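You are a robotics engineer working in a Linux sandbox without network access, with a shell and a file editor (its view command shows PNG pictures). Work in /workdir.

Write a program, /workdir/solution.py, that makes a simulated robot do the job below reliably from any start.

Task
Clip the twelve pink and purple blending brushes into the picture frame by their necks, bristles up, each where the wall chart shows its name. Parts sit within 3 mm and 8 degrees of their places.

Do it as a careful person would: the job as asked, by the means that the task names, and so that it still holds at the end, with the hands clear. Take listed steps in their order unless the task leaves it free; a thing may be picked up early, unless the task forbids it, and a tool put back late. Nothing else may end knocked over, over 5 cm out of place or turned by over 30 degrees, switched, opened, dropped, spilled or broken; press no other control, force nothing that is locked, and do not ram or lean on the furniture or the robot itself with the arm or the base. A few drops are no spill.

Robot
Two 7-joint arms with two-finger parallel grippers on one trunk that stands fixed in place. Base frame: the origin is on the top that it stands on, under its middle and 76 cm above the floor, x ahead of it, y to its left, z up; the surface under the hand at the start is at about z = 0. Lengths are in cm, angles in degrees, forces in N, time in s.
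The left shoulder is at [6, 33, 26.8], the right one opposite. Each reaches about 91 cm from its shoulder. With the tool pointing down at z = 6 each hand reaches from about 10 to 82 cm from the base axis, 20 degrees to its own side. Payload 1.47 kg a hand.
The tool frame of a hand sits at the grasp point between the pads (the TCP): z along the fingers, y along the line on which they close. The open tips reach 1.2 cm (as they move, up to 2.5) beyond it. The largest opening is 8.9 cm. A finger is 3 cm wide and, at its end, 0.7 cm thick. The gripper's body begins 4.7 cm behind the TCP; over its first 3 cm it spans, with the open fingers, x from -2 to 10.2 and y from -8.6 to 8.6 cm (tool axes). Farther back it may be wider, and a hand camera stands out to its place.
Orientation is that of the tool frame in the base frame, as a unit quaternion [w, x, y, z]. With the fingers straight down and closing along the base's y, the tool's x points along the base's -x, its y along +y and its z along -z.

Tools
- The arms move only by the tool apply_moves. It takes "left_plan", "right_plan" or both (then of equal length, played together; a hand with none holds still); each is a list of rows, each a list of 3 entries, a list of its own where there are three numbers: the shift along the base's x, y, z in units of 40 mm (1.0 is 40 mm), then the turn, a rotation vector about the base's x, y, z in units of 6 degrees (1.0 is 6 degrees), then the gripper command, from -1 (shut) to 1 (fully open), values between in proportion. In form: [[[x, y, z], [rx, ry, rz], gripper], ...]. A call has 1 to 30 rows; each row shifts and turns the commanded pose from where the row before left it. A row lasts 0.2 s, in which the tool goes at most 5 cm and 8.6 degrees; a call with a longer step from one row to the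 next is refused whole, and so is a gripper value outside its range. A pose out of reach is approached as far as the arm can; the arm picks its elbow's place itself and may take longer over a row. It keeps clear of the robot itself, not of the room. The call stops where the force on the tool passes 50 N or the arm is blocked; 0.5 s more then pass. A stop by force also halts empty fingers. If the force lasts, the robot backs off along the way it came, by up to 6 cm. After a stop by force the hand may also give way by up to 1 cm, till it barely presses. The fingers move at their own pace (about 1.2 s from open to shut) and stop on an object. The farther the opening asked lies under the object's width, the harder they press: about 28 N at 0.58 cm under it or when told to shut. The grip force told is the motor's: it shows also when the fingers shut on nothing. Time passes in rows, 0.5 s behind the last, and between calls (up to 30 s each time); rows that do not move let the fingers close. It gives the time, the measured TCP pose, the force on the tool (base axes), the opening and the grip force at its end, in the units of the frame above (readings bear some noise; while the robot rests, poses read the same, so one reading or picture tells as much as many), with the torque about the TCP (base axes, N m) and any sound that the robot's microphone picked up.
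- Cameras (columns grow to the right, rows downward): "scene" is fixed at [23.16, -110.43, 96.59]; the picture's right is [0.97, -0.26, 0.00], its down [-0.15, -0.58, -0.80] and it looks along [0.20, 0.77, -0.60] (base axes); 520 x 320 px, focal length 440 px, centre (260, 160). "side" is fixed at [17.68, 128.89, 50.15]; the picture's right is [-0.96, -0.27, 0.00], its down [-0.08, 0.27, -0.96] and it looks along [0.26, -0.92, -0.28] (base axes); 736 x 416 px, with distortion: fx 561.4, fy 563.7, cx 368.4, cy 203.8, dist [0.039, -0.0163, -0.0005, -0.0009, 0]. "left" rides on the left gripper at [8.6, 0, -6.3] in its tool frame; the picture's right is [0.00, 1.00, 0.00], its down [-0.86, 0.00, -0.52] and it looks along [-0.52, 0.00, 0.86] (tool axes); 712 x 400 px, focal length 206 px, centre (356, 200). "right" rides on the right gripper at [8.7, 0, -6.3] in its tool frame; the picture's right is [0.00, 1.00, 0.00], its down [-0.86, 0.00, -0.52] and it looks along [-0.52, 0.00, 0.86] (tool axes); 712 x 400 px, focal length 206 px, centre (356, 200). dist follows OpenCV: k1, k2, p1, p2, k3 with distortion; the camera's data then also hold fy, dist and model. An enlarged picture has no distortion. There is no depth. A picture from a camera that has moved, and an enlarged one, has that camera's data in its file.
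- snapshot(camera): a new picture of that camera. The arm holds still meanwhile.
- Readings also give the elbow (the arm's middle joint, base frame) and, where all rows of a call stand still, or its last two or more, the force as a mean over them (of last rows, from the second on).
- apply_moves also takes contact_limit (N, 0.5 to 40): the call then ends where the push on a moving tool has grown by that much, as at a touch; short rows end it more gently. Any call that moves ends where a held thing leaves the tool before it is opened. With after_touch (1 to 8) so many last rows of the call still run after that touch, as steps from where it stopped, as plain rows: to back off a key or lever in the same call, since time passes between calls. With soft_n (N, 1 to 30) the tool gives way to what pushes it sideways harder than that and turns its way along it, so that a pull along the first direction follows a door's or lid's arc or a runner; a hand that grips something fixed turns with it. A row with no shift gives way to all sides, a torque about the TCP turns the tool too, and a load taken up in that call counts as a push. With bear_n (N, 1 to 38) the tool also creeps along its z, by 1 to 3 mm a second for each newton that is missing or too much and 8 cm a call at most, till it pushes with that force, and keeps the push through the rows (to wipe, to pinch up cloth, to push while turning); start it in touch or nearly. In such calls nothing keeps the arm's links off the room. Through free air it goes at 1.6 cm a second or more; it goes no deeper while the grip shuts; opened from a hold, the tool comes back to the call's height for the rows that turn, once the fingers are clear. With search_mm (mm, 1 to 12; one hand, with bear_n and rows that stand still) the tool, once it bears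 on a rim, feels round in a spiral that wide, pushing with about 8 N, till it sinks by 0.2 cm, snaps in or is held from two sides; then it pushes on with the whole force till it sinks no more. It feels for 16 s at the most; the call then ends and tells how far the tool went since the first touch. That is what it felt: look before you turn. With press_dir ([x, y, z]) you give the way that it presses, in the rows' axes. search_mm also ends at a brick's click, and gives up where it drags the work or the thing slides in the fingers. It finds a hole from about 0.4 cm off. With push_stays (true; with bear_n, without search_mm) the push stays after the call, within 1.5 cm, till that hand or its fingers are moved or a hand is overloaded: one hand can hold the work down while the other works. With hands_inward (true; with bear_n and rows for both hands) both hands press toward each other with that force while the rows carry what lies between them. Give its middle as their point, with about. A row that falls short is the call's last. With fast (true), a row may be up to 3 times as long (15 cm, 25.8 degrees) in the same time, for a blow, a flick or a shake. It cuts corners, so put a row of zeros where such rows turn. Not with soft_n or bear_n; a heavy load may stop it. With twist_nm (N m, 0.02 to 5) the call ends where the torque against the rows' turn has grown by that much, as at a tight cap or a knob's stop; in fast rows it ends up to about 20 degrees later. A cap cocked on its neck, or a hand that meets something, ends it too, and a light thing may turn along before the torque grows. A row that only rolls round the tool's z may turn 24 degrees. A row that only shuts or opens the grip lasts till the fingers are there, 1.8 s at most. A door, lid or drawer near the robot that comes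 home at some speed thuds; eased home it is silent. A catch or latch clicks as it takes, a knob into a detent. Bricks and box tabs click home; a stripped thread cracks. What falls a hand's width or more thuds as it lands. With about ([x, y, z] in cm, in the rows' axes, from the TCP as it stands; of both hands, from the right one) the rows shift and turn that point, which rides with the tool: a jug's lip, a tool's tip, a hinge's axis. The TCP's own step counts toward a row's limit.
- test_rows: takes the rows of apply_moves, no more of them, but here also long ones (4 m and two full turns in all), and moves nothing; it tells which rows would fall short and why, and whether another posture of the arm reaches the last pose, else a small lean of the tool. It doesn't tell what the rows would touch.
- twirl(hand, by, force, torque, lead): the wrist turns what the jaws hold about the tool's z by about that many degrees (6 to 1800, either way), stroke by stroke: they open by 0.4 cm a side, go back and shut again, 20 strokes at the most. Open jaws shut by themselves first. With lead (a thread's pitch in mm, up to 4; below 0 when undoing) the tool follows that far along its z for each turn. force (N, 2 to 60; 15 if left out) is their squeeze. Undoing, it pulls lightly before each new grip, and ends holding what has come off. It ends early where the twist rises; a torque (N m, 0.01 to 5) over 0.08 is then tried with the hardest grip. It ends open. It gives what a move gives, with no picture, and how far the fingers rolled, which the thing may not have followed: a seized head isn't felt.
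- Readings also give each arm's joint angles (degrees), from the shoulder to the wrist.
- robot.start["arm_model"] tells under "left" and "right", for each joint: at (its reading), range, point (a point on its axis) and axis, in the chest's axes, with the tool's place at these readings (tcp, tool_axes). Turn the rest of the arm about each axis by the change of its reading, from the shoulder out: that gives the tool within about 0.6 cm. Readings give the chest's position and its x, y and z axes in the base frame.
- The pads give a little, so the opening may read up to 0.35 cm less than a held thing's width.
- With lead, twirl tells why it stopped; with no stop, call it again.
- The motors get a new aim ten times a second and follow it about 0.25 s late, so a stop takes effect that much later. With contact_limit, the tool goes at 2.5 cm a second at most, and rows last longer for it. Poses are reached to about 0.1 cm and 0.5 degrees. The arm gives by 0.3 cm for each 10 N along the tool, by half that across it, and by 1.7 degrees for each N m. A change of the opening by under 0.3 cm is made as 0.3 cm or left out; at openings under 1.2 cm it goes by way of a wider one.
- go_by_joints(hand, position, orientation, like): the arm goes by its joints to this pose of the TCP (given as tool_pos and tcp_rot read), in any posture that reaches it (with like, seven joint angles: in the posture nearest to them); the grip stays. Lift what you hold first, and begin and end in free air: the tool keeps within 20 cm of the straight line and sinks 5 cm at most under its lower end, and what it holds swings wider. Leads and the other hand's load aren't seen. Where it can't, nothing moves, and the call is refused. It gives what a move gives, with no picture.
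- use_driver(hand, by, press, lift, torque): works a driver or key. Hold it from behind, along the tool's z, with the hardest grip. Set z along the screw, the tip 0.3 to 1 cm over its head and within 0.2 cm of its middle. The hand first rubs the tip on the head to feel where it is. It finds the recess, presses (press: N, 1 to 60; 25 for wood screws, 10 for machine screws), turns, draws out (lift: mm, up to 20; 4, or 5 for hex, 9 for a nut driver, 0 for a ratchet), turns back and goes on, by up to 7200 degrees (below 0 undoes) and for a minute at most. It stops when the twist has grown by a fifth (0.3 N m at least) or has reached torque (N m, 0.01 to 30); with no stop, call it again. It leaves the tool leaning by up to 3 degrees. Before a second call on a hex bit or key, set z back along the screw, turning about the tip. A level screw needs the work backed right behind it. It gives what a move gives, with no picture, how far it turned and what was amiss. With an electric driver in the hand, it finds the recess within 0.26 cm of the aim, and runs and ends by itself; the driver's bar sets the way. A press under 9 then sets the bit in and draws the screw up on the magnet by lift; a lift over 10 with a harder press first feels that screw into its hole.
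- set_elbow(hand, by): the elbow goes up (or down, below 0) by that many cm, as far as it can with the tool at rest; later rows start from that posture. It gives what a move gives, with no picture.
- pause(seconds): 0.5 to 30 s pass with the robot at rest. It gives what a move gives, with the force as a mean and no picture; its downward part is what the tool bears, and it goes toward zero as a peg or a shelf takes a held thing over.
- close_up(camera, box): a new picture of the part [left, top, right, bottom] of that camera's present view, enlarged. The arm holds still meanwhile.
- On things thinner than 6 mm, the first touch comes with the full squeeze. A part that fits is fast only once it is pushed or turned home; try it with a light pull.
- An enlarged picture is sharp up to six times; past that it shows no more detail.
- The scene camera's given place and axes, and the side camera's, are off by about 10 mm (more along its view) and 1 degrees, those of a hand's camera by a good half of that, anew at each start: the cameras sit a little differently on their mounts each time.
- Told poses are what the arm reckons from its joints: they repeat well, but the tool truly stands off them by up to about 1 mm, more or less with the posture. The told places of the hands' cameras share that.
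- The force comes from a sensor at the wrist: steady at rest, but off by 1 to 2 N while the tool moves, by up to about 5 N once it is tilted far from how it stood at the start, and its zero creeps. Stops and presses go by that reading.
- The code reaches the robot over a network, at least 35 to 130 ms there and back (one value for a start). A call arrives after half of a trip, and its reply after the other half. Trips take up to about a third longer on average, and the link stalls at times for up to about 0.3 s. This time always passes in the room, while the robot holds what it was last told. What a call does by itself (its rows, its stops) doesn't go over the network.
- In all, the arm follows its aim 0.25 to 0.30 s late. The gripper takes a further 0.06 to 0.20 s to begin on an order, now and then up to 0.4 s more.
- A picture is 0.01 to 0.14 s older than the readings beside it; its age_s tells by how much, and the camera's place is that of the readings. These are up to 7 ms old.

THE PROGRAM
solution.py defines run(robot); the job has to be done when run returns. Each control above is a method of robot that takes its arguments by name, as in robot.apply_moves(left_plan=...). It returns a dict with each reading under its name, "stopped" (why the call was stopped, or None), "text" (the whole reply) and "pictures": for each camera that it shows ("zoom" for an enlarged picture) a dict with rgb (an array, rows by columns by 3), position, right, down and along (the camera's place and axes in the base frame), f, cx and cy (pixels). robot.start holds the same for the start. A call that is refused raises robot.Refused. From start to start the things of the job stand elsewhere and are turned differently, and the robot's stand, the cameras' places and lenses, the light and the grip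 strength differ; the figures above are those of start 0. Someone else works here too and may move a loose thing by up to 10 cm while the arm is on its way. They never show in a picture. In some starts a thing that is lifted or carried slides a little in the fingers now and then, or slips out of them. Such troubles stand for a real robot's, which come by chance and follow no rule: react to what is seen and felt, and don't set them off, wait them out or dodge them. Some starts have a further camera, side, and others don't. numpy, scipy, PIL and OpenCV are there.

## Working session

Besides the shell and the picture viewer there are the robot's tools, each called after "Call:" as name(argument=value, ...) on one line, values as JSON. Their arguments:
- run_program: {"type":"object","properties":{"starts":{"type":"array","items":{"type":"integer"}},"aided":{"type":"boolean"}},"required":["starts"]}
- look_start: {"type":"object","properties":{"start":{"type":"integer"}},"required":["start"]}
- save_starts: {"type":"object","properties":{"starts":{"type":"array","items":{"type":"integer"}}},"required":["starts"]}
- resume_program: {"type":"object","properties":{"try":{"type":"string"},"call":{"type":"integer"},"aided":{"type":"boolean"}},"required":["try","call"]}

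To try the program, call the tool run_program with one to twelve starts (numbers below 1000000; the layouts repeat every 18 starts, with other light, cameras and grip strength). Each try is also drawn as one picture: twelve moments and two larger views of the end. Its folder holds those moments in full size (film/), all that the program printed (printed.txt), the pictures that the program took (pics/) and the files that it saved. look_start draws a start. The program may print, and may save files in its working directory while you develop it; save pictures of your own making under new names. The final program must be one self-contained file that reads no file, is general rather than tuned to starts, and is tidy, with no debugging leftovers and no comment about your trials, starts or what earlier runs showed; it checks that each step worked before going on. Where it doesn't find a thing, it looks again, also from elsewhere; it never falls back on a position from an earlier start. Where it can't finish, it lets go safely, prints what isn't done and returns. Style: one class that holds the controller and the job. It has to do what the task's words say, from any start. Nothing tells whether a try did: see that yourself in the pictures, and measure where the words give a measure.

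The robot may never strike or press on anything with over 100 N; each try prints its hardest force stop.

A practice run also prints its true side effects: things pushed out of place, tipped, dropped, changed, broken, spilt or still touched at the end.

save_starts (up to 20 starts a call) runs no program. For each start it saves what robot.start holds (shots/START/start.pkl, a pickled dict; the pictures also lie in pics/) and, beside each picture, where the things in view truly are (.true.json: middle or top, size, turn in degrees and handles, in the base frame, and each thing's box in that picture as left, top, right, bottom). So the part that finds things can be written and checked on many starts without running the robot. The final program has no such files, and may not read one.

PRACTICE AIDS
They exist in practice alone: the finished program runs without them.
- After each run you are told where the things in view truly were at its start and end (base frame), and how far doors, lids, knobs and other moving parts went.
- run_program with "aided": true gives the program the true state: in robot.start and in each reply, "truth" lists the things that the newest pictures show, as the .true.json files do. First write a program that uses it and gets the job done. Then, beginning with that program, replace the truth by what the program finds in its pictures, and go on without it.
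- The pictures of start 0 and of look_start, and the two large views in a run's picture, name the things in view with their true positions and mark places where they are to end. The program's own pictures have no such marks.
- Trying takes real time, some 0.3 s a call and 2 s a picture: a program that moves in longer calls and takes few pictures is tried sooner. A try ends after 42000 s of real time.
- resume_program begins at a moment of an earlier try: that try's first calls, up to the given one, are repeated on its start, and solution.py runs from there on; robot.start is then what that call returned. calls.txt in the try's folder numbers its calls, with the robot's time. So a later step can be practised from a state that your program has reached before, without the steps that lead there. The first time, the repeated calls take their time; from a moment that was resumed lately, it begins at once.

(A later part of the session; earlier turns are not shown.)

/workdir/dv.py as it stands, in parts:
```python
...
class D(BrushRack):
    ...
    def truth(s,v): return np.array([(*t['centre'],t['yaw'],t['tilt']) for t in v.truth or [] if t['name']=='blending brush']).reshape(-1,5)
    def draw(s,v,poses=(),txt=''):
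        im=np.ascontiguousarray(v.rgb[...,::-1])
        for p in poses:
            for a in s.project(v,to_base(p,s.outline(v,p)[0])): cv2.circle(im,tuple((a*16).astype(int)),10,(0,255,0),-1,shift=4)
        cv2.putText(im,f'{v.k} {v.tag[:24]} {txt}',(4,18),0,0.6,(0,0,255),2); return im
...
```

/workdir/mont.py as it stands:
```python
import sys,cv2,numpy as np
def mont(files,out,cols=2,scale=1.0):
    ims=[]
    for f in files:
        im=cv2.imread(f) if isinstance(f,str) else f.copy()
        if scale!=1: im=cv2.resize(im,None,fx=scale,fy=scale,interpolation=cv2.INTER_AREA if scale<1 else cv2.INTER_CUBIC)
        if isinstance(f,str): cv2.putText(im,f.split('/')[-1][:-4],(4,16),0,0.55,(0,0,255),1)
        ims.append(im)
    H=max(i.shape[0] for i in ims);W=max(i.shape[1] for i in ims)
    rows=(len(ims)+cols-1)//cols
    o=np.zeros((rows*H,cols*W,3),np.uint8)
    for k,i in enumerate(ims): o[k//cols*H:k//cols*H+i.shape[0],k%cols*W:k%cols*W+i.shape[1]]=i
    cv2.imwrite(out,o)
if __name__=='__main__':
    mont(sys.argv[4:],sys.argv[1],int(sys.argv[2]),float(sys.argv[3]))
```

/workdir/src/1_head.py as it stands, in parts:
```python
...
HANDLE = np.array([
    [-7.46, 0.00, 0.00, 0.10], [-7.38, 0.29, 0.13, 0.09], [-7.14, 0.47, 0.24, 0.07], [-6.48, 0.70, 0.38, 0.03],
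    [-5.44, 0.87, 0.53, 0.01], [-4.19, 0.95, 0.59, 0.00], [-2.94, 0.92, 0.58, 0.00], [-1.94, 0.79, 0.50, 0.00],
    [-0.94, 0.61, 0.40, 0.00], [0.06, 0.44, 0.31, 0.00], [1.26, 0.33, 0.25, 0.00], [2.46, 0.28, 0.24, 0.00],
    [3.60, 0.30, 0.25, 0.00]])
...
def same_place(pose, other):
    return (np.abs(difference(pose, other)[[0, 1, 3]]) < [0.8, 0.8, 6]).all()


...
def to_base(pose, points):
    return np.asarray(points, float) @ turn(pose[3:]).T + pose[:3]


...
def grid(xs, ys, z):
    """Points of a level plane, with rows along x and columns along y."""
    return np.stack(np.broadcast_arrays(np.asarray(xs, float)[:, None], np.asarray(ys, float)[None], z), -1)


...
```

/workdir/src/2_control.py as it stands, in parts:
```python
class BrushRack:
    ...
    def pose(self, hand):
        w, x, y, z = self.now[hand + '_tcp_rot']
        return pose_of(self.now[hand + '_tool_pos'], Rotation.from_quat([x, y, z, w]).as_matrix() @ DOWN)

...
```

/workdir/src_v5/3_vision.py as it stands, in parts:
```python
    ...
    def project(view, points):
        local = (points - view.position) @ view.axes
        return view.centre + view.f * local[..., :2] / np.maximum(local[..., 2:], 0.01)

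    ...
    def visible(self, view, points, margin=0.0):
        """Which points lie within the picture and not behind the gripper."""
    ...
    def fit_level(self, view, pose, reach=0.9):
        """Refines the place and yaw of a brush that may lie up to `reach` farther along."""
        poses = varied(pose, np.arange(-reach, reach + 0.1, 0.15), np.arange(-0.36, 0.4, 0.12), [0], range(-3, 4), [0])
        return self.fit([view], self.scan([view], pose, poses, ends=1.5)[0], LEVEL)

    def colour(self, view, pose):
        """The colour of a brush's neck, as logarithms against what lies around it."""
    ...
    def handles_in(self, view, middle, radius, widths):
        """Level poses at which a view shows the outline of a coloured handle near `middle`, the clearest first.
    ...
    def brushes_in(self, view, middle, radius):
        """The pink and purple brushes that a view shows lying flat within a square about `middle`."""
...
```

Call:
run_program(starts=[152,149,154,155,156,157], aided=true)

```text
start 152: the program ran to its end; ended at 816 s after 741 calls; force stops 0; side effects: none; picture: runs/035_start152/film.png
truly, at the start (base frame, cm): blending brush middle [37.4, 35.5, 1.2], turned -1.0 degrees; blending brush middle [37.8, 31.9, 1.2], turned 8.0 degrees; blending brush middle [36.6, 27.6, 1.2], turned -11.0 degrees; blending brush middle [32.5, -17.9, 1.2], turned 9.0 degrees; blending brush middle [33.7, -21.0, 1.2], turned -5.0 degrees; blending brush middle [32.8, -24.4, 1.2], turned -1.0 degrees; blending brush middle [19.4, 39.0, 1.2], turned -32.0 degrees; blending brush middle [18.1, -28.3, 1.2], turned 82.0 degrees; blending brush middle [32.6, -27.3, 1.2], turned 1.0 degrees; blending brush middle [32.9, -30.3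, 1.2], turned 5.0 degrees; blending brush middle [38.9, -39.2, 1.2], turned 33.0 degrees; blending brush middle [32.2, -32.9, 1.2], turned 4.0 degrees; first lower clip tongue middle [40.4, 13.4, 1.6], turned to -0.0 degrees (shut 0.0, open 28.0); sixth lower clip tongue middle [40.4, -5.7, 1.6], turned to -0.0 degrees (shut 0.0, open 28.0); blending brush middle [37.1, 39.2, 1.2], turned -1.0 degrees; fifth lower clip tongue middle [40.7, -2.1, 1.6], turned to -0.0 degrees (shut 0.0, open 28.0)
truly, at the end (base frame, cm): blending brush middle [52.6, 14.8, 2.1], turned 2.0 degrees; blending brush middle [52.6, 10.2, 2.1], turned 0.0 degrees; blending brush middle [52.6, 5.8, 2.1], turned 0.0 degrees; blending brush middle [52.6, 1.2, 2.1], turned -2.0 degrees; blending brush middle [52.7, -2.2, 2.1], turned -1.0 degrees; blending brush middle [52.3, -5.9, 2.1], turned -1.0 degrees; blending brush middle [37.2, 13.7, 2.1], turned 0.0 degrees; blending brush middle [37.4, 9.9, 2.1], turned -2.0 degrees; blending brush middle [37.2, 5.9, 2.1], turned 0.0 degrees; blending brush middle [37.3, 1.9, 2.1], turned 0.0 degrees; blending brush middle [37.4, -1.8, 2.1], turned 0.0 degrees; blending brush middle [37.1, -5.3, 2.1], turned -1.0 degrees; label strip middle [31.2, -45.6, 0.1], its own corners [[29.1, -42.5, 0.1], [32.5, -49.1, 0.1], [33.3, -48.7, 0.1], [29.9, -42.1, 0.1]], 100% lying open; label strip middle [35.8, -48.6, 0.1], its own corners [[36.3, -45.3, 0.3], [34.5, -51.6, 0.3], [35.3, -51.9, 0.3], [37.1, -45.6, 0.3]], 100% lying open; blank card middle [30.0, 51.5, 0.0], turned -86.0 degrees; label strip middle [28.0, -46.3, 0.0], its own corners [[26.6, -42.8, 0.1], [28.5, -50.1, 0.1], [29.3, -49.8, 0.1], [27.5, -42.6, 0.1]], 100% lying open
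truly, parts that move: first lower clip tongue turns from 0 (shut) to 28 (open) degrees: -0 at the start, -0 to -0 on the way, -0 at the end; sixth lower clip tongue turns from 0 (shut) to 28 (open) degrees: -0 at the start, -0 to -0 on the way, -0 at the end; fifth lower clip tongue turns from 0 (shut) to 28 (open) degrees: -0 at the start, -0 to -0 on the way, -0 at the end; fourth lower clip tongue turns from 0 (shut) to 28 (open) degrees: -0 at the start, -0 to -0 on the way, -0 at the end; loose clip tongue turns from 0 (shut) to 28 (open) degrees: -0 at the start, -0 to -0 on the way, -0 at the end; loose clip tongue turns from 0 (shut) to 28 (open) degrees: -0 at the start, -0 to -0 on the way, -0 at the end; loose clip tongue turns from 0 (shut) to 28 (open) degrees: -0 at the start, -0 to -0 on the way, -0 at the end; second lower clip tongue turns from 0 (shut) to 28 (open) degrees: -0 at the start, -0 to -0 on the way, -0 at the end
Clip 5: the brush does not sit in its place.
All twelve brushes are clipped in.
real 1885 clock 815.7 views 198 calls 538

start 149: the program ran to its end; ended at 813 s after 801 calls; force stops 0; side effects: none; picture: runs/035_start149/film.png
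truly, at the start (base frame, cm): blending brush middle [37.4, 25.5, 1.2], turned -1.0 degrees; blending brush middle [37.8, 21.9, 1.2], turned 8.0 degrees; blending brush middle [36.6, 17.6, 1.2], turned -11.0 degrees; blending brush middle [32.5, -27.9, 1.2], turned 9.0 degrees; blending brush middle [33.7, -31.0, 1.2], turned -5.0 degrees; blending brush middle [32.8, -34.4, 1.2], turned -1.0 degrees; blending brush middle [20.3, 24.0, 1.2], turned -107.0 degrees; blending brush middle [18.6, -38.2, 1.2], turned -63.0 degrees; blending brush middle [32.9, -37.3, 1.2], turned 0.0 degrees; blending brush middle [32.9, -40.3, 1.2], turned 5.0 degrees; blending brush middle [40.3, -47.4, 1.2], turned 5.0 degrees; blending brush middle [32.2, -42.9, 1.2], turned 4.0 degrees; first lower clip tongue middle [40.4, 3.4, 1.6], turned to -0.0 degrees (shut 0.0, open 28.0); second lower clip tongue middle [40.5, -0.5, 1.6], turned to -0.0 degrees (shut 0.0, open 28.0); third lower clip tongue middle [40.5, -4.5, 1.6], turned to -0.0 degrees (shut 0.0, open 28.0); fourth lower clip tongue middle [40.6, -8.4, 1.6], turned to -0.0 degrees (shut 0.0, open 28.0)
truly, at the end (base frame, cm): blending brush middle [52.7, 4.3, 2.1], turned 2.0 degrees; blending brush middle [52.7, -0.1, 2.1], turned 1.0 degrees; blending brush middle [52.7, -4.5, 2.1], turned 1.0 degrees; blending brush middle [52.8, -9.0, 2.1], turned 0.0 degrees; blending brush middle [52.8, -12.4, 2.1], turned 0.0 degrees; blending brush middle [52.6, -16.2, 2.1], turned 0.0 degrees; blending brush middle [37.5, 3.5, 2.1], turned 0.0 degrees; blending brush middle [37.7, -0.3, 2.1], turned 1.0 degrees; blending brush middle [37.5, -4.5, 2.1], turned 2.0 degrees; blending brush middle [37.6, -8.4, 2.1], turned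 1.0 degrees; blending brush middle [37.7, -12.1, 2.1], turned 2.0 degrees; blending brush middle [37.3, -15.7, 2.1], turned 0.0 degrees; blank card middle [30.0, 41.5, 0.0], turned -86.0 degrees; label strip middle [31.2, -55.6, 0.1], its own corners [[29.1, -52.5, 0.1], [32.5, -59.1, 0.1], [33.3, -58.7, 0.1], [29.9, -52.1, 0.1]], 100% lying open; blank card middle [29.0, 56.5, 0.0], turned -97.0 degrees; label strip middle [25.2, -54.1, 0.1], its own corners [[25.3, -50.6, 0.2], [24.2, -57.5, 0.3], [25.1, -57.6, 0.3], [26.2, -50.7, 0.2]], 100% lying open
truly, parts that move: first lower clip tongue turns from 0 (shut) to 28 (open) degrees: -0 at the start, -0 to -0 on the way, -0 at the end; second lower clip tongue turns from 0 (shut) to 28 (open) degrees: -0 at the start, -0 to 8.5 on the way, -0 at the end; third lower clip tongue turns from 0 (shut) to 28 (open) degrees: -0 at the start, -0 to -0 on the way, -0 at the end; fourth lower clip tongue turns from 0 (shut) to 28 (open) degrees: -0 at the start, -0 to -0 on the way, -0 at the end; sixth lower clip tongue turns from 0 (shut) to 28 (open) degrees: -0 at the start, -0 to -0 on the way, -0 at the end; fifth lower clip tongue turns from 0 (shut) to 28 (open) degrees: -0 at the start, -0 to -0 on the way, -0 at the end; loose clip tongue turns from 0 (shut) to 28 (open) degrees: -0 at the start, -0 to -0 on the way, -0 at the end; fourth upper clip tongue turns from 0 (shut) to 28 (open) degrees: -0 at the start, -0 to -0 on the way, -0 at the end
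Clip 7: the fingers did not get the brush.
All twelve brushes are clipped in.
real 2013 clock 812.9 views 187 calls 514

start 154: the program ran to its end; ended at 714 s after 642 calls; force stops 0; side effects: none; picture: runs/035_start154/film.png
truly, at the start (base frame, cm): blending brush middle [37.4, 35.5, 1.2], turned -1.0 degrees; blending brush middle [37.8, 31.9, 1.2], turned 8.0 degrees; blending brush middle [36.6, 27.6, 1.2], turned -11.0 degrees; blending brush middle [32.5, -17.9, 1.2], turned 9.0 degrees; blending brush middle [33.7, -21.0, 1.2], turned -5.0 degrees; blending brush middle [32.8, -24.4, 1.2], turned -1.0 degrees; blending brush middle [21.8, 37.3, 1.2], turned -97.0 degrees; blending brush middle [18.7, -29.0, 1.2], turned -100.0 degrees; blending brush middle [32.6, -27.3, 1.2], turned 1.0 degrees; blending brush middle [32.9, -30.3, 1.2], turned 5.0 degrees; blending brush middle [37.6, -39.1, 1.2], turned 8.0 degrees; blending brush middle [32.2, -32.9, 1.2], turned 4.0 degrees; sixth lower clip tongue middle [40.4, -5.7, 1.6], turned to -0.0 degrees (shut 0.0, open 28.0); fifth lower clip tongue middle [40.7, -2.1, 1.6], turned to -0.0 degrees (shut 0.0, open 28.0); loose clip tongue middle [45.7, -25.5, 0.7], turned to -0.0 degrees (shut 0.0, open 28.0); adhesive clip middle [45.6, -25.4, 0.1], turned 121.0 degrees
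truly, at the end (base frame, cm): blending brush middle [52.7, 14.5, 2.1], turned 1.0 degrees; blending brush middle [52.7, 10.1, 2.1], turned 1.0 degrees; blending brush middle [52.8, 5.7, 2.1], turned 1.0 degrees; blending brush middle [52.8, 1.2, 2.1], turned -2.0 degrees; blending brush middle [52.8, -2.2, 2.1], turned 0.0 degrees; blending brush middle [52.7, -6.1, 2.1], turned 0.0 degrees; blending brush middle [37.3, 13.5, 2.1], turned 0.0 degrees; blending brush middle [37.6, 9.7, 2.1], turned -1.0 degrees; blending brush middle [37.2, 5.5, 2.1], turned 1.0 degrees; blending brush middle [37.5, 1.7, 2.1], turned 1.0 degrees; blending brush middle [37.6, -2.0, 2.1], turned 1.0 degrees; blending brush middle [37.3, -5.6, 2.1], turned 0.0 degrees; label strip middle [31.2, -45.6, 0.1], its own corners [[29.1, -42.5, 0.1], [32.5, -49.1, 0.1], [33.3, -48.7, 0.1], [29.9, -42.1, 0.1]], 100% lying open; label strip middle [35.8, -48.6, 0.1], its own corners [[36.3, -45.3, 0.3], [34.5, -51.6, 0.3], [35.3, -51.9, 0.3], [37.1, -45.6, 0.3]], 100% lying open; label strip middle [28.0, -46.3, 0.0], its own corners [[26.6, -42.8, 0.1], [28.5, -50.1, 0.1], [29.3, -49.8, 0.1], [27.5, -42.6, 0.1]], 100% lying open; blank card middle [28.7, 50.2, 0.0], turned -80.0 degrees
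truly, parts that move: sixth lower clip tongue turns from 0 (shut) to 28 (open) degrees: -0 at the start, -0 to -0 on the way, -0 at the end; fifth lower clip tongue turns from 0 (shut) to 28 (open) degrees: -0 at the start, -0 to -0 on the way, -0 at the end; loose clip tongue turns from 0 (shut) to 28 (open) degrees: -0 at the start, -0 to -0 on the way, -0 at the end; fourth lower clip tongue turns from 0 (shut) to 28 (open) degrees: -0 at the start, -0 to -0 on the way, -0 at the end; loose clip tongue turns from 0 (shut) to 28 (open) degrees: -0 at the start, -0 to -0 on the way, -0 at the end; loose clip tongue turns from 0 (shut) to 28 (open) degrees: -0 at the start, -0 to -0 on the way, -0 at the end; first lower clip tongue turns from 0 (shut) to 28 (open) degrees: -0 at the start, -0 to -0 on the way, -0 at the end; second lower clip tongue turns from 0 (shut) to 28 (open) degrees: -0 at the start, -0 to -0 on the way, -0 at the end
All twelve brushes are clipped in.
real 1835 clock 713.8 views 173 calls 480

start 155: the program ran to its end; ended at 789 s after 825 calls; force stops 0; side effects: none; picture: runs/035_start155/film.png
truly, at the start (base frame, cm): blending brush middle [32.4, 30.5, 1.2], turned -1.0 degrees; blending brush middle [32.8, 26.9, 1.2], turned 8.0 degrees; blending brush middle [31.6, 22.6, 1.2], turned -11.0 degrees; blending brush middle [27.5, -22.9, 1.2], turned 9.0 degrees; blending brush middle [28.7, -26.0, 1.2], turned -5.0 degrees; blending brush middle [27.8, -29.4, 1.2], turned -1.0 degrees; blending brush middle [17.8, 30.8, 1.2], turned -89.0 degrees; blending brush middle [15.1, -35.4, 1.2], turned -94.0 degrees; blending brush middle [27.6, -32.3, 1.2], turned 1.0 degrees; blending brush middle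 [27.9, -35.3, 1.2], turned 5.0 degrees; blending brush middle [29.3, -42.7, 1.2], turned 20.0 degrees; blending brush middle [27.2, -37.9, 1.2], turned 4.0 degrees; sixth upper clip tongue middle [50.7, -11.3, 1.6], turned to -0.0 degrees (shut 0.0, open 28.0); sixth lower clip tongue middle [35.4, -10.7, 1.6], turned to -0.0 degrees (shut 0.0, open 28.0); fifth upper clip tongue middle [50.9, -7.6, 1.6], turned to -0.0 degrees (shut 0.0, open 28.0); fifth lower clip tongue middle [35.7, -7.1, 1.6], turned to -0.0 degrees (shut 0.0, open 28.0)
truly, at the end (base frame, cm): blending brush middle [47.7, 9.3, 2.1], turned 2.0 degrees; blending brush middle [47.8, 5.0, 2.1], turned 1.0 degrees; blending brush middle [47.9, 0.6, 2.1], turned 0.0 degrees; blending brush middle [47.8, -4.0, 2.1], turned -1.0 degrees; blending brush middle [47.8, -7.5, 2.1], turned 0.0 degrees; blending brush middle [47.7, -11.2, 2.1], turned 1.0 degrees; blending brush middle [32.5, 8.4, 2.1], turned 0.0 degrees; blending brush middle [32.4, 4.5, 2.1], turned -1.0 degrees; blending brush middle [32.5, 0.5, 2.1], turned 1.0 degrees; blending brush middle [32.5, -3.4, 2.1], turned 1.0 degrees; blending brush middle [32.8, -7.1, 2.1], turned 1.0 degrees; blending brush middle [32.5, -10.7, 2.1], turned -1.0 degrees; label strip middle [30.8, -53.6, 0.1], its own corners [[31.3, -50.3, 0.3], [29.4, -56.6, 0.3], [30.3, -56.9, 0.3], [32.1, -50.6, 0.3]], 100% lying open; label strip middle [26.2, -50.6, 0.1], its own corners [[24.1, -47.5, 0.1], [27.5, -54.1, 0.1], [28.3, -53.7, 0.1], [24.9, -47.1, 0.1]], 100% lying open; blank card middle [25.0, 46.5, 0.0], turned -86.0 degrees; label strip middle [23.0, -51.3, 0.0], its own corners [[21.6, -47.8, 0.1], [23.5, -55.1, 0.1], [24.3, -54.8, 0.1],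 [22.5, -47.6, 0.1]], 100% lying open
truly, parts that move: sixth upper clip tongue turns from 0 (shut) to 28 (open) degrees: -0 at the start, -0 to 0.1 on the way, -0 at the end; sixth lower clip tongue turns from 0 (shut) to 28 (open) degrees: -0 at the start, -0 to -0 on the way, -0 at the end; fifth upper clip tongue turns from 0 (shut) to 28 (open) degrees: -0 at the start, -0 to -0 on the way, -0 at the end; fifth lower clip tongue turns from 0 (shut) to 28 (open) degrees: -0 at the start, -0 to -0 on the way, -0 at the end; loose clip tongue turns from 0 (shut) to 28 (open) degrees: -0 at the start, -0 to -0 on the way, -0 at the end; loose clip tongue turns from 0 (shut) to 28 (open) degrees: -0 at the start, -0 to -0 on the way, -0 at the end; loose clip tongue turns from 0 (shut) to 28 (open) degrees: -0 at the start, -0 to -0 on the way, -0 at the end; loose clip tongue turns from 0 (shut) to 28 (open) degrees: -0 at the start, -0 to -0 on the way, -0 at the end
All twelve brushes are clipped in.
real 2036 clock 788.9 views 169 calls 486

start 156: the program ran to its end; ended at 973 s after 835 calls; force stops 0; side effects: none; picture: runs/035_start156/film.png
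truly, at the start (base frame, cm): blending brush middle [37.4, 25.5, 1.2], turned -1.0 degrees; blending brush middle [37.8, 21.9, 1.2], turned 8.0 degrees; blending brush middle [36.6, 17.6, 1.2], turned -11.0 degrees; blending brush middle [32.5, -27.9, 1.2], turned 9.0 degrees; blending brush middle [33.2, -31.0, 1.2], turned -4.0 degrees; blending brush middle [32.8, -34.4, 1.2], turned -1.0 degrees; blending brush middle [20.2, 28.1, 1.2], turned -140.0 degrees; blending brush middle [18.6, -38.4, 1.2], turned -81.0 degrees; blending brush middle [32.6, -37.3, 1.2], turned 1.0 degrees; blending brush middle [32.9, -40.3, 1.2], turned 5.0 degrees; blending brush middle [44.2, -47.7, 1.2], turned 17.0 degrees; blending brush middle [32.2, -42.9, 1.2], turned 4.0 degrees; first lower clip tongue middle [40.4, 3.4, 1.6], turned to -0.0 degrees (shut 0.0, open 28.0); backing paper middle [50.7, 23.4, 0.1], its own corners [[49.6, 24.3, 0.3], [49.5, 22.7, 0.3], [51.9, 22.5, 0.1], [52.0, 24.0, 0.1]], 100% lying open; blending brush middle [37.1, 29.2, 1.2], turned -1.0 degrees; backing paper middle [50.9, 25.9, 0.1], its own corners [[50.2, 27.1, 0.2], [49.4, 25.8, 0.2], [51.5, 24.6, 0.2], [52.3, 25.9, 0.2]], 100% lying open
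truly, at the end (base frame, cm): blending brush middle [52.6, 4.4, 2.1], turned 1.0 degrees; blending brush middle [52.7, -0.1, 2.1], turned 0.0 degrees; blending brush middle [52.8, -4.4, 2.1], turned 0.0 degrees; blending brush middle [52.8, -9.0, 2.1], turned -2.0 degrees; blending brush middle [52.8, -12.5, 2.1], turned 0.0 degrees; blending brush middle [52.6, -16.2, 2.1], turned -1.0 degrees; blending brush middle [37.3, 3.4, 2.1], turned -1.0 degrees; blending brush middle [37.4, -0.5, 2.1], turned 0.0 degrees; blending brush middle [37.4, -4.5, 2.1], turned 0.0 degrees; blending brush middle [37.6, -8.3, 2.1], turned 1.0 degrees; blending brush middle [37.6, -12.1, 2.1], turned 1.0 degrees; blending brush middle [37.3, -15.7, 2.1], turned -1.0 degrees; blank card middle [30.0, 41.5, 0.0], turned -86.0 degrees; label strip middle [31.2, -55.6, 0.1], its own corners [[29.1, -52.5, 0.1], [32.5, -59.1, 0.1], [33.3, -58.7, 0.1], [29.9, -52.1, 0.1]], 100% lying open; blank card middle [29.0, 56.5, 0.0], turned -97.0 degrees; label strip middle [25.2, -54.1, 0.1], its own corners [[25.3, -50.6, 0.2], [24.2, -57.5, 0.3], [25.1, -57.6, 0.3], [26.2, -50.7, 0.2]], 100% lying open
truly, parts that move: first lower clip tongue turns from 0 (shut) to 28 (open) degrees: -0 at the start, -0 to -0 on the way, -0 at the end; sixth lower clip tongue turns from 0 (shut) to 28 (open) degrees: -0 at the start, -0 to -0 on the way, -0 at the end; fifth lower clip tongue turns from 0 (shut) to 28 (open) degrees: -0 at the start, -0 to -0 on the way, -0 at the end; loose clip tongue turns from 0 (shut) to 28 (open) degrees: -0 at the start, -0 to -0 on the way, -0 at the end; fourth lower clip tongue turns from 0 (shut) to 28 (open) degrees: -0 at the start, -0 to -0 on the way, -0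 at the end; second lower clip tongue turns from 0 (shut) to 28 (open) degrees: -0 at the start, -0 to -0 on the way, -0 at the end; fourth upper clip tongue turns from 0 (shut) to 28 (open) degrees: -0 at the start, -0 to -0 on the way, -0 at the end; fifth upper clip tongue turns from 0 (shut) to 28 (open) degrees: -0 at the start, -0 to -0 on the way, -0 at the end
Clip 10: the fingers did not get the brush.
Clip 10: the fingers did not get the brush.
Clip 10: the fingers did not get the brush.
All twelve brushes are clipped in.
real 2487 clock 972.5 views 220 calls 613

start 157: the program ran to its end; ended at 698 s after 638 calls; force stops 0; side effects: none; picture: runs/035_start157/film.png
truly, at the start (base frame, cm): blending brush middle [37.4, 40.5, 1.2], turned -1.0 degrees; blending brush middle [37.8, 36.9, 1.2], turned 8.0 degrees; blending brush middle [36.6, 32.6, 1.2], turned -11.0 degrees; blending brush middle [32.5, -12.9, 1.2], turned 9.0 degrees; blending brush middle [33.5, -15.6, 1.2], turned 0.0 degrees; blending brush middle [32.8, -19.4, 1.2], turned -1.0 degrees; blending brush middle [21.5, 41.5, 1.2], turned -76.0 degrees; blending brush middle [19.4, -24.1, 1.2], turned -89.0 degrees; blending brush middle [32.6, -22.3, 1.2], turned 1.0 degrees; blending brush middle [32.9, -25.3, 1.2], turned 5.0 degrees; blending brush middle [41.2, -34.1, 1.2], turned 38.0 degrees; blending brush middle [32.2, -27.9, 1.2], turned 4.0 degrees; first lower clip tongue middle [40.4, 18.4, 1.6], turned to -0.0 degrees (shut 0.0, open 28.0); sixth lower clip tongue middle [40.4, -0.7, 1.6], turned to -0.0 degrees (shut 0.0, open 28.0); second lower clip tongue middle [40.5, 14.5, 1.6], turned to -0.0 degrees (shut 0.0, open 28.0); backing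 paper middle [50.7, 38.4, 0.1], its own corners [[49.6, 39.3, 0.3], [49.5, 37.7, 0.3], [51.9, 37.5, 0.1], [52.0, 39.0, 0.1]], 100% lying open
truly, at the end (base frame, cm): blending brush middle [52.7, 19.5, 2.1], turned 2.0 degrees; blending brush middle [52.8, 15.1, 2.1], turned 1.0 degrees; blending brush middle [52.8, 10.7, 2.1], turned 1.0 degrees; blending brush middle [52.9, 6.1, 2.1], turned -1.0 degrees; blending brush middle [53.0, 2.6, 2.1], turned -1.0 degrees; blending brush middle [52.7, -1.1, 2.1], turned 0.0 degrees; blending brush middle [37.5, 18.5, 2.1], turned 0.0 degrees; blending brush middle [37.5, 14.7, 2.1], turned -1.0 degrees; blending brush middle [37.5, 10.7, 2.1], turned 0.0 degrees; blending brush middle [37.7, 6.7, 2.1], turned 1.0 degrees; blending brush middle [37.7, 3.0, 2.1], turned 1.0 degrees; blending brush middle [37.3, -0.6, 2.1], turned 0.0 degrees; next key middle [38.3, -57.8, 4.2], slid to -0.0 (shut 0.0, open 0.3); blending brush middle [37.1, 44.2, 1.2], turned -1.0 degrees; label strip middle [35.8, -43.6, 0.1], its own corners [[36.3, -40.3, 0.3], [34.5, -46.6, 0.3], [35.3, -46.9, 0.3], [37.1, -40.6, 0.3]], 100% lying open; loose clip tongue middle [25.7, -51.7, 1.1], turned to -0.0 degrees (shut 0.0, open 28.0)
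truly, parts that move: first lower clip tongue turns from 0 (shut) to 28 (open) degrees: -0 at the start, -0 to -0 on the way, -0 at the end; sixth lower clip tongue turns from 0 (shut) to 28 (open) degrees: -0 at the start, -0 to -0 on the way, -0 at the end; second lower clip tongue turns from 0 (shut) to 28 (open) degrees: -0 at the start, -0 to -0 on the way, -0 at the end; loose clip tongue turns from 0 (shut) to 28 (open) degrees: -0 at the start, -0 to -0 on the way, -0 at the end; loose clip tongue turns from 0 (shut) to 28 (open) degrees: -0 at the start, -0 to -0 on the way, -0 at the end; loose clip tongue turns from 0 (shut) to 28 (open) degrees: -0 at the start, -0 to -0 on the way, -0 at the end; loose clip tongue turns from 0 (shut) to 28 (open) degrees: -0 at the start, -0 to -0 on the way, -0 at the end; third lower clip tongue turns from 0 (shut) to 28 (open) degrees: -0 at the start, -0 to -0 on the way, -0 at the end
Clip 8: the brush slipped out of the fingers.
All twelve brushes are clipped in.
real 1711 clock 697.5 views 182 calls 489
```

```bash
cd /workdir; rm -rf src_v6; cp -r src src_v6; for n in 152 149 154 155 156 157; do echo == $n; grep "ROW\|HANGS\|TROUBLE\|failed take\|BY JOINTS\|SLIP\|MISS" runs/035_start$n/log.txt | sed 's/  */ /g' | cut -c1-200; done; python t29.py 035 | sed 's/  */ /g'
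```

```text
== 152
 ROW left mount+ [-0. -0.06 0.22] views 4
 ROW right mount+ [ 0. 0.02 -0.05] views 2
 388s v101 TROUBLE the brush does not sit in its place
== 149
 ROW right mount+ [ 0. 0.03 -0.12] views 4
 ROW left mount+ [-0. -0.01 0.05] views 2
 HANGS False v60 held [ -3.78 0. -2.1 180. 0.34 -0.03] true tilt 6.0
 failed take left ((5.62, 180, 0),) [ 20.48 24.21 0.58 252.99 -0. 0. ] [18.79 18.77 8.35 72.75 0.09 0.07]
 249s v70 TROUBLE the fingers did not get the brush
 HANGS False v129 held [ -3.67 0. -2.05 180. 0. 0.11] true tilt 5.0
== 154
 ROW left mount+ [-0. -0.02 0.07] views 2
 ROW right mount+ [ 0. 0.02 -0.07] views 2
 BY JOINTS right [ 29.7 -24.3 21. ] [ 20. -62. 0. 168. 0. 59. -0.]
== 155
 ROW right mount+ [-0. 0.02 -0.07] views 2
 ROW left mount+ [ 0. 0. -0.02] views 2
== 156
 ROW right mount+ [-0. 0.06 -0.22] views 4
 ROW left mount+ [ 0. 0.01 -0.05] views 2
 failed take right ((-3.7, 180, 0),) [ 32.95 -40.23 0.58 4.69 0. 0. ] [ 29.24 -40.51 7.2 -175.3 0.34 0.01]
 551s v123 TROUBLE the fingers did not get the brush
 failed take right ((-3.7, 180, 0),) [ 34.07 -41.96 0.58 46.52 0. 0. ] [ 31.52 -44.64 7.19 -133.48 0.07 0.41]
 620s v134 TROUBLE the fingers did not get the brush
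 failed take right ((0.0, 180, 0),) [ 33.99 -42.14 1.27 47.16 4.47 2.9 ] [ 34.35 -41.82 7.85 -132.93 -4.67 0.09]
 666s v141 TROUBLE the fingers did not get the brush
 HANGS False v148 held [ -1.53 0. -2.01 180. -0.1 0. ] true tilt 5.0
 HANGS False v152 held [ -6.06 0. -1.99 180. -0.15 0.06] true tilt 11.0
== 157
 ROW left mount+ [ 0. -0.03 0.11] views 4
 ROW right mount+ [-0. 0.05 -0.16] views 4
 SLIP 414.6 stopped in row 6 (right hand): the held thing left the tool; the commanded pose is now the measured one [ 40.73 23.8 4.21 -90.11 -11.61 0.26] [ 28.82 -18.37 9.01 102.84 19.93 -0.14]
 415s v104 TROUBLE the brush slipped out of the fingers
 HANGS False v145 held [ -3.7 0. -2.03 180. -0.04 -0.23] true tilt 4.0
035_start149 l [-0.6 -0.01 1.1 -0.31 0.37 0.49] take [0.05 0.06 0. ] hover [-0.06 0.02 0.01] held [-0.06 -0. -0.03] insp [-0.02 0.02 0. ]
035_start149 r [-0.09 0.7 -0.66 -0.77 0.3 -0.18] take [-0.06 0.04 0. ] hover [-0.06 0.06 0.02] held [-0.08 0.06 -0.02] insp [-0.12 0.03 0. ]
035_start152 l [-0.13 -0.6 -0.81 0.26 0.4 -0.59] take [-0.01 0.01 0. ] hover [-0.02 0.12 0.12] held [-0.05 0.07 0.06] insp [-0.12 0.05 0. ]
035_start152 r [-0.94 -0.05 0.31 -0.79 0.08 -0.22] take [ 0.05 0.06 -0.01] hover [0.05 0.04 0.03] held [0.11 0.05 0.01] insp [-0.06 0.03 -0.01]
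035_start154 l [-0.22 -0.12 0.46 -0.34 -0.05 -0.18] take [ 0.02 -0.04 0. ] hover [ 0.06 -0.1 0.07] held [ 0.03 -0.14 0.02] insp [ 0.01 -0.11 0. ]
035_start154 r [ 0.08 0.32 -1.2 -0. 0.02 -0.04] take [0.21 0.02 0. ] hover [ 0.24 -0.01 0.03] held [ 0.25 -0. 0.04] insp [0.16 0.03 0. ]
035_start155 l [-0.47 -0.26 0.84 0.12 0.21 0.2 ] take [0.04 0.01 0. ] hover [0.03 0.02 0.04] held [ 0.03 -0.01 0.02] insp [-0.01 -0. 0. ]
035_start155 r [ 0.51 -0.18 -0.23 -0.28 -0.02 -0.41] take [-0.01 0. 0. ] hover [-0.05 0.06 0.03] held [-0.04 0.04 -0. ] insp [-0.1 0.02 0. ]
035_start156 l [ 0.02 -0.53 0.87 -0.23 0.46 0.09] take [-0.01 -0. 0. ] hover [ 0.08 -0.09 0.07] held [ 0.02 -0.05 0.01] insp [ 0. -0.03 0. ]
035_start156 r [ 0.33 0.15 0.23 -0.16 -0.16 0.02] take [ 0.04 0.08 -0.02] hover [ 0.04 -0.04 0.01] held [ 0.03 -0.03 0. ] insp [-0.07 -0.04 0. ]
035_start157 l [-0.18 0.04 -0.28 0.46 0.2 0.4 ] take [-0.06 0.06 0. ] hover [-0.1 0.12 -0.02] held [-0.08 0.11 0.03] insp [-0.05 0.08 0. ]
035_start157 r [ 0.3 0.45 -0.2 -0.7 -0.11 -0.1 ] take [0.01 0.01 0. ] hover [-0.01 0.05 0.02] held [ 0.03 0.03 -0.01] insp [0.01 0.04 0. ]
```

```bash
cd /workdir; n=$(grep -n "failed take" runs/035_start156/log.txt | head -1 | cut -d: -f1); sed -n "$((n-2)),$((n+40))p" runs/035_start156/log.txt | sed 's/  */ /g; s/\[ /[/g; s/ \]/]/g' | cut -c1-220; python dv.py 035_start156 4 0.55 122-123 130-134 141 145-147 152
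```

```text
 true [37.4 -4.5 2.1 0. 0.] seen-true [-0.08 -0.05 0. 0.43]
538s [1192] v121 FILL 8 True frame [45.08 -6.02 0.9 0.08 0. 0.]
 failed take right ((-3.7, 180, 0),) [32.95 -40.23 0.58 4.69 0. 0.] [29.24 -40.51 7.2 -175.3 0.34 0.01]
 551s v123 TROUBLE the fingers did not get the brush
 ELBOW 552.4 right [28. -44. -57. 170. -49. 50. 12.] [3. -31. -27. 172. -22. 38. -8.]
 559s v126 examine [32.95 -40.23] 14 [([32.4, -43.0, 0.6, 4.8, 0.4, 17.9], 0.61)]
 ELBOW 571.1 right [21. -60. -37. 181. -44. 46. 27.] [21. -60. -37. 181. -44. 46. 27.]
 ELBOW 573.7 right [33. -35. -41. 166. -41. 33. 28.] [18. -31. -23. 168. -23. 27. 16.]
 580s v129 examine [32.97 -40.13] 3 [([32.3, -43.1, 0.7, 4.5, -0.3, 2.3], 0.61), ([32.9, -40.2, 0.6, 5.8, 0.3, -6.4], 0.57)]
 true exam [32.2 -43.1 1.2 4. 0.] seen-true [0.13 0.02 0.09 0.5]
 true exam [32.9 -40.2 1.2 6. 0.] seen-true [0.04 0.1 -0.02 -0.24]
 ELBOW 583.9 right [-9. -59. -35. 181. -42. 45. 26.] [-9. -59. -35. 181. -42. 45. 26.]
 ELBOW 586.5 right [2. -35. -39. 166. -39. 33. 27.] [-17. -30. -17. 168. -17. 27. 12.]
588s [1378] v130 search(9, [32.95 -40.23]) -> B[32.96 -40.08 0.58 6.38 0. 0.]
 596s v131 take right [33. -40.22 0.58 5.73 -0. -0.] (0.0, 180, 0) op 1.35 q 0.72
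 true take [32.9 -40.3 1.2 6. 0.] seen-true [0.1 0.08 -0. -0.27]
 let go right [33.91 -42.06 1.29 45.03 -0.05 -0.06] [13. -9. -34. 165. -12. 23. -55.]
 failed take right ((-3.7, 180, 0),) [34.07 -41.96 0.58 46.52 0. 0.] [31.52 -44.64 7.19 -133.48 0.07 0.41]
 620s v134 TROUBLE the fingers did not get the brush
 627s v137 examine [34.07 -41.96] 14 [([33.9, -42.2, 1.2, 47.2, 4.8, 3.3], 0.63)]
 653s v140 examine [33.89 -42.25] 3 [([33.9, -42.3, 1.3, 47.1, 4.5, 2.9], 0.65)]
 true exam [33.9 -42.3 1.7 47. 5.] seen-true [0.02 0.03 0.2 0.14]
653s [1630] v140 search(9, [34.07 -41.96]) -> B[33.87 -42.28 1.28 47.14 4.47 2.9]
 failed take right ((0.0, 180, 0),) [33.99 -42.14 1.27 47.16 4.47 2.9] [34.35 -41.82 7.85 -132.93 -4.67 0.09]
 666s v141 TROUBLE the fingers did not get the brush
 673s v144 examine [33.99 -42.14] 14 [([33.9, -42.4, 1.2, 48.6, 5.0, -1.6], 0.61)]
 686s v147 examine [33.91 -42.41] 3 [([33.9, -42.5, 1.4, 48.2, 3.3, -6.1], 0.62)]
 true exam [33.9 -42.5 1.7 48. 5.] seen-true [-0.02 0.1 0.3 0.24]
686s [1749] v147 search(9, [33.99 -42.14]) -> B[33.9 -42.47 1.38 48.24 3.34 -6.08]
 hold right (-1.5, 180, 0) held [-1.53 0. -2.01 180. -0.1 0.] op 1.77
 702s v148 take right [34.06 -42.4 1.37 48.31 3.34 0.16] (-1.5, 180, 0) op 1.77 q 0.71
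 true take [33.9 -42.7 1.7 49. 5.] seen-true [0.18 0.33 0.29 -0.69]
 HANGS False v148 held [-1.53 0. -2.01 180. -0.1 0.] true tilt 5.0
 let go right [34.04 -43.04 1.36 44.77 -0.21 -0.04] [23. -12. -51. 164. -22. 25. -52.]
 724s v152 take right [33.55 -42.89 0.58 48.52 0. 0.] (-6.0, 180, 0) op 1.83 q 0.7
 true take [33.5 -43. 1.7 48. 11.] seen-true [0.05 0.11 -0.5 0.52]
 HANGS False v152 held [-6.06 0. -1.99 180. -0.15 0.06] true tilt 11.0
 let go right [40.05 -32.1 0.48 19.92 -0.02 -0.04] [26. -8. -32. 166. -12. 21. -14.]
 744s v155 take right [39.92 -32.19 0.58 20.04 0. -0.] (-3.7, 180, 0) op 1.83 q 0.8
 true take [39.9 -32.2 1.2 20. 0.] seen-true [0.02 0.01 0. 0.04]
 sight [0. -2.54 2.96 -0.41] frame+ [0. -0.04] held [-3.72 0.04 -2.09 179.43 0.11 0.02] op 1.83 F [0.1, 0.6, -0.3] Fh [-4.3, 4.1, 20.5] q [0.63 0.39]
 true [37.5 -10.9 5. 0. 0.] seen-true [0.06 -0.04 0.06 -0.34]
 tip -0.5 F [0.3, 0.6, 0.5] tool [33.89 -8.28 4.18 -179.43 0.23 -0.23] q [42. 3. -0. 149. -0. 27. 41.]
```

View /workdir/tmp/m.png

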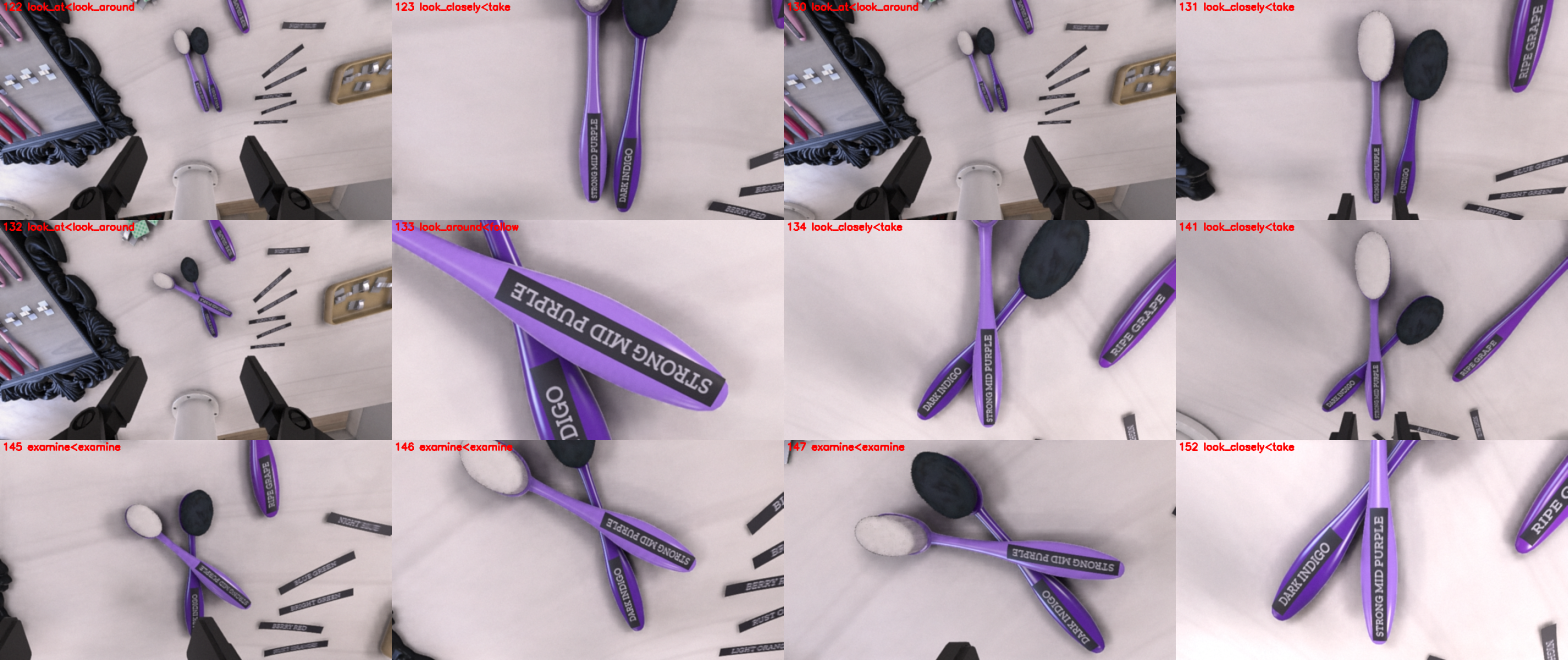

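```bash
cd /workdir; python - <<'E'
import sys; sys.path.insert(0,'/workdir')
from dv import *
s=D('035_start156')
for k,V in enumerate(s.V):
    if V['tag']=='look_at<look_around' and V['hand']=='right':
        v=s.v(k); T=s.truth(v); t=T[np.linalg.norm(T[:,:2]-[32.2,-43],axis=1).argmin()]
        if np.linalg.norm(t[:2]-[32.2,-43])>1: continue
        p=np.r_[t[:2],0.58,t[3],0,0]
        H=s.handles_in(v,p,6,HANDLE[:,1]); near=[h for h in H if same_place(h,p)]
        f,q=s.fit_level(v,p)
        B=s.brushes_in(v,p,10)
        print(k,'cand',len(H),len(near),'fit',f[[0,1,3]]-p[[0,1,3]],round(q,2),'col',s.colour(v,f),'found',[(b.pose[[0,1,3]].round(1).tolist(),round(b.quality,2)) for b in B if np.linalg.norm(b.pose[:2]-p[:2])<2])
E
```

```text
28 cand 17 1 fit [0.17 0.13 0.12] 0.62 col [-0.69 -0.98 -0.22] found [([32.4, -42.8, 4.2], np.float64(0.61))]
35 cand 13 2 fit [ 0.24  0.1  -0.25] 0.5 col [-0.66 -0.99 -0.24] found [([32.4, -42.8, 3.9], np.float64(0.5))]
74 cand 15 1 fit [0.18 0.16 0.63] 0.51 col [-0.67 -0.93 -0.22] found [([32.3, -42.7, 4.4], np.float64(0.54))]
77 cand 14 0 fit [-0.87 -0.42 -3.  ] 0.0 col [-1.23 -1.24 -1.23] found []
86 cand 16 1 fit [0.22 0.1  0.56] 0.56 col [-0.69 -0.97 -0.22] found [([32.4, -42.8, 4.5], np.float64(0.57))]
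94 cand 18 1 fit [0.15 0.14 0.32] 0.61 col [-0.67 -1.02 -0.18] found [([32.4, -42.8, 4.2], np.float64(0.61))]
102 cand 11 0 fit [-0.87 -0.42 -3.  ] 0.0 col [-0.66 -0.82 -0.27] found []
105 cand 11 1 fit [-0.1   0.11 -0.77] 0.39 col [-0.88 -1.28 -0.38] found [([32.1, -42.9, 4.5], np.float64(0.38))]
114 cand 15 1 fit [0.19 0.14 0.06] 0.52 col [-0.72 -1.09 -0.25] found [([32.3, -42.8, 4.0], np.float64(0.54))]
122 cand 11 2 fit [ 0.16  0.08 -0.48] 0.49 col [-0.71 -1.07 -0.23] found [([32.4, -42.8, 3.7], np.float64(0.48))]
130 cand 12 1 fit [0.15 0.13 0.53] 0.47 col [-0.72 -1.07 -0.25] found [([32.3, -43.0, 4.0], np.float64(0.48))]
132 cand 12 1 fit [0.11 0.14 0.95] 0.5 col [-0.64 -0.8  -0.37] found [([33.7, -42.1, 45.8], np.float64(0.57)), ([32.4, -43.0, 4.7], np.float64(0.49))]
149 cand 11 1 fit [ 0.21  0.03 -0.86] 0.53 col [-0.53 -0.77 -0.25] found [([33.4, -43.1, 46.7], np.float64(0.52)), ([32.1, -42.8, 4.3], np.float64(0.52))]
153 cand 4 1 fit [-0.18  0.08 -0.18] 0.53 col [-0.81 -1.24 -0.31] found [([32.0, -42.8, 4.1], np.float64(0.57))]
173 cand 0 0 fit [-0.87 -0.42 -3.  ] 0.0 col [-1.33 -1.32 -1.3 ] found []
174 cand 0 0 fit [-0.87 -0.42 -3.  ] 0.0 col [-1.2  -1.19 -1.15] found []
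175 cand 0 0 fit [-0.87 -0.42 -3.  ] 0.0 col [-1.32 -1.32 -1.26] found []
180 cand 0 0 fit [-0.87 -0.42 -3.  ] 0.0 col [-1.27 -1.26 -1.2 ] found []
181 cand 4 1 fit [-0.05  0.22  0.17] 0.72 col [-0.7  -0.92 -0.28] found [([32.1, -42.7, 4.0], np.float64(0.73))]
183 cand 5 1 fit [0.22 0.19 0.68] 0.61 col [-0.6  -0.76 -0.23] found [([32.3, -42.7, 4.7], np.float64(0.62))]
188 cand 8 2 fit [ 0.14  0.02 -0.17] 0.67 col [-0.79 -1.19 -0.33] found [([32.2, -42.8, 3.8], np.float64(0.67))]
190 cand 8 1 fit [ 0.01  0.1  -0.05] 0.66 col [-0.79 -1.31 -0.28] found [([32.1, -42.8, 3.6], np.float64(0.64))]
199 cand 6 1 fit [ 0.19  0.07 -0.46] 0.55 col [-0.67 -1.   -0.24] found [([32.3, -42.8, 3.5], np.float64(0.55))]
```

```bash
cd /workdir; python - <<'E'
import sys; sys.path.insert(0,'/workdir')
from dv import *
s=D('035_start156')
for k in (114,122,130,132,149):
    v=s.v(k); s.frame=v.frame
    for p in ([32.95,-40.23],[32.9,-40.3],[32.96,-40.08]):
        p=np.r_[p,0.58,0,0,0]
        B=s.brushes_in(v,p,14)
        print(k,[(b.pose[[0,1,3]].round(1).tolist(),round(float(b.quality),2),bool(s.visible(v,to_base(b.pose, grid(np.linspace(-7.5, 7.5, 7), [-1, 1], 0))).all())) for b in B if np.linalg.norm(b.pose[:2]-p[:2])<5])
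E
sed -n '/FILL 7/,/FILL 8/p' runs/035_start156/log.txt | grep -v "true\|sight" | sed 's/  */ /g' | cut -c1-200; grep "^loose" runs/035_start156/log.txt
```

```text
114 [([33.0, -40.2, 5.1], 0.61, True), ([32.4, -42.8, 3.9], 0.53, True), ([32.7, -37.2, 0.9], 0.5, True)]
114 [([33.0, -40.2, 5.3], 0.59, True), ([32.4, -42.8, 4.2], 0.5, True), ([32.7, -37.2, 0.9], 0.5, True)]
114 [([32.9, -40.2, 5.4], 0.6, True), ([32.7, -37.2, 0.7], 0.5, True)]
122 [([33.1, -40.2, 5.3], 0.7, True), ([32.3, -42.8, 3.4], 0.48, True)]
122 [([33.1, -40.2, 5.2], 0.71, True), ([32.4, -42.8, 3.5], 0.48, True)]
122 [([33.1, -40.2, 5.4], 0.7, True), ([32.4, -42.7, 4.5], 0.44, True)]
130 [([33.0, -40.1, 6.4], 0.67, True)]
130 [([33.0, -40.1, 6.2], 0.68, True)]
130 [([33.0, -40.1, 6.3], 0.68, True), ([32.3, -43.0, 3.9], 0.49, True)]
132 [([33.7, -42.2, 45.9], 0.55, True), ([32.4, -43.0, 4.5], 0.49, True)]
132 [([33.7, -42.1, 45.8], 0.57, True), ([32.4, -43.0, 4.7], 0.49, True)]
132 [([33.7, -42.1, 45.8], 0.56, True)]
149 [([32.3, -42.8, 3.8], 0.55, True), ([33.4, -43.1, 46.8], 0.52, True)]
149 [([33.4, -43.1, 46.7], 0.52, True), ([32.1, -42.8, 4.3], 0.52, True)]
149 [([33.4, -43.1, 47.7], 0.55, True), ([32.3, -42.9, 3.3], 0.53, True)]
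504s [1071] v113 FILL 7 True frame [45.08 -6. 0.9 0.08 0. 0. ]
 517s v115 take right [ 32.64 -37.24 0.58 0.23 -0. 0. ] (-3.7, 180, 0) op 1.83 q 0.68
 tip 0.09 F [0.0, 0.6, 0.5] tool [ 33.81 -4.34 4.24 -179.54 0.11 0. ] q [ 62. 8. -16. 144. 4. 29. 42.]
 push 0.09 F [0.0, 0.8, 0.8]
 let go right [37.45 -4.58 1.5 -0.03 0.09 0. ] [ 62. 9. -15. 144. 5. 28. 42.]
538s [1192] v121 FILL 8 True frame [45.08 -6.02 0.9 0.08 0. 0. ]
loose [ 37.22  29.19   0.58 358.82  -0.    -0.  ] 0.6 (11, array([0.53, 0.58]))
```

```bash
cd /workdir; python - <<'E'
import sys; sys.path.insert(0,'/workdir')
from dv import *
s=D('035_start156'); ims=[]
for k,p in ((130,[32.95,-40.23]),(114,[32.96,-40.08]),(132,[32.96,-40.08])):
    v=s.v(k); s.frame=v.frame; p=np.r_[p,0.58,0,0,0]
    ic=s.is_coloured; s.is_coloured=lambda c: True
    H=s.handles_in(v,p,14,HANDLE[:,1]); s.is_coloured=ic
    print(k,len(H))
    for n,h in enumerate(H):
        if np.linalg.norm(h[:2]-[32.3,-42.9])<2.0 :
            f,q=s.fit_level(v,h); print('  ',n,h[[0,1,3]],s.colour(v,h),ic(s.colour(v,h)),'->',f[[0,1,3]],round(q,2),s.colour(v,f))
    im=s.draw(v); c=s.project(v,np.array([32.3,-42,1.0])).astype(int); ims.append(cv2.resize(im[c[1]-85:c[1]+85,c[0]-60:c[0]+60],None,fx=4,fy=4,interpolation=cv2.INTER_CUBIC))
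cv2.imwrite('tmp/m.png',np.hstack([i for i in ims if i.shape==ims[0].shape]))
E
```

```text
130 40
   1 [ 32.28 -42.66   9.  ] [-0.49 -0.53 -0.28] False -> [ 32.33 -42.95   4.9 ] 0.47 [-0.7  -1.05 -0.23]
   4 [ 31.06 -41.64 189.  ] [-0.56 -0.58 -0.54] False -> [ 30.43 -41.63 186.83] 0.15 [-0.73 -0.77 -0.67]
   12 [ 32.49 -41.03  12.  ] [-0.29 -0.3  -0.28] False -> [ 32.92 -40.96  13.04] 0.23 [-0.29 -0.29 -0.27]
   17 [ 33.92 -43.48 357.  ] [-0.23 -0.24 -0.21] True -> [ 32.95 -43.25 360.59] 0.27 [-0.42 -0.52 -0.23]
114 58
   3 [ 32.48 -42.37   9.  ] [-0.49 -0.5  -0.39] False -> [ 32.4  -42.77   4.48] 0.49 [-0.73 -1.1  -0.24]
132 38
   0 [ 33.93 -41.86  45.  ] [-0.28 -0.51  0.05] True -> [ 33.7  -42.15  45.85] 0.56 [-0.29 -0.53  0.04]
   1 [ 31.69 -44.51 222.  ] [-0.71 -0.71 -0.59] False -> [ 31.26 -44.94 222.04] 0.14 [-0.67 -0.68 -0.55]
   2 [ 32.71 -44.51 222.  ] [-0.34 -0.51 -0.11] True -> [ 33.24 -43.93 220.96] 0.15 [-0.35 -0.5  -0.16]
   3 [ 30.87 -43.9  228.  ] [-0.38 -0.64 -0.04] True -> [ 30.76 -44.35 224.49] 0.13 [-0.38 -0.63 -0.03]
   5 [ 33.93 -43.29 219.  ] [-0.37 -0.5  -0.3 ] False -> [ 34.61 -42.57 219.91] 0.19 [-0.6  -0.67 -0.35]
   6 [ 30.67 -42.27 189.  ] [-0.5  -0.52 -0.28] False -> [ 31.32 -42.16 190.13] 0.17 [-0.45 -0.46 -0.33]
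```

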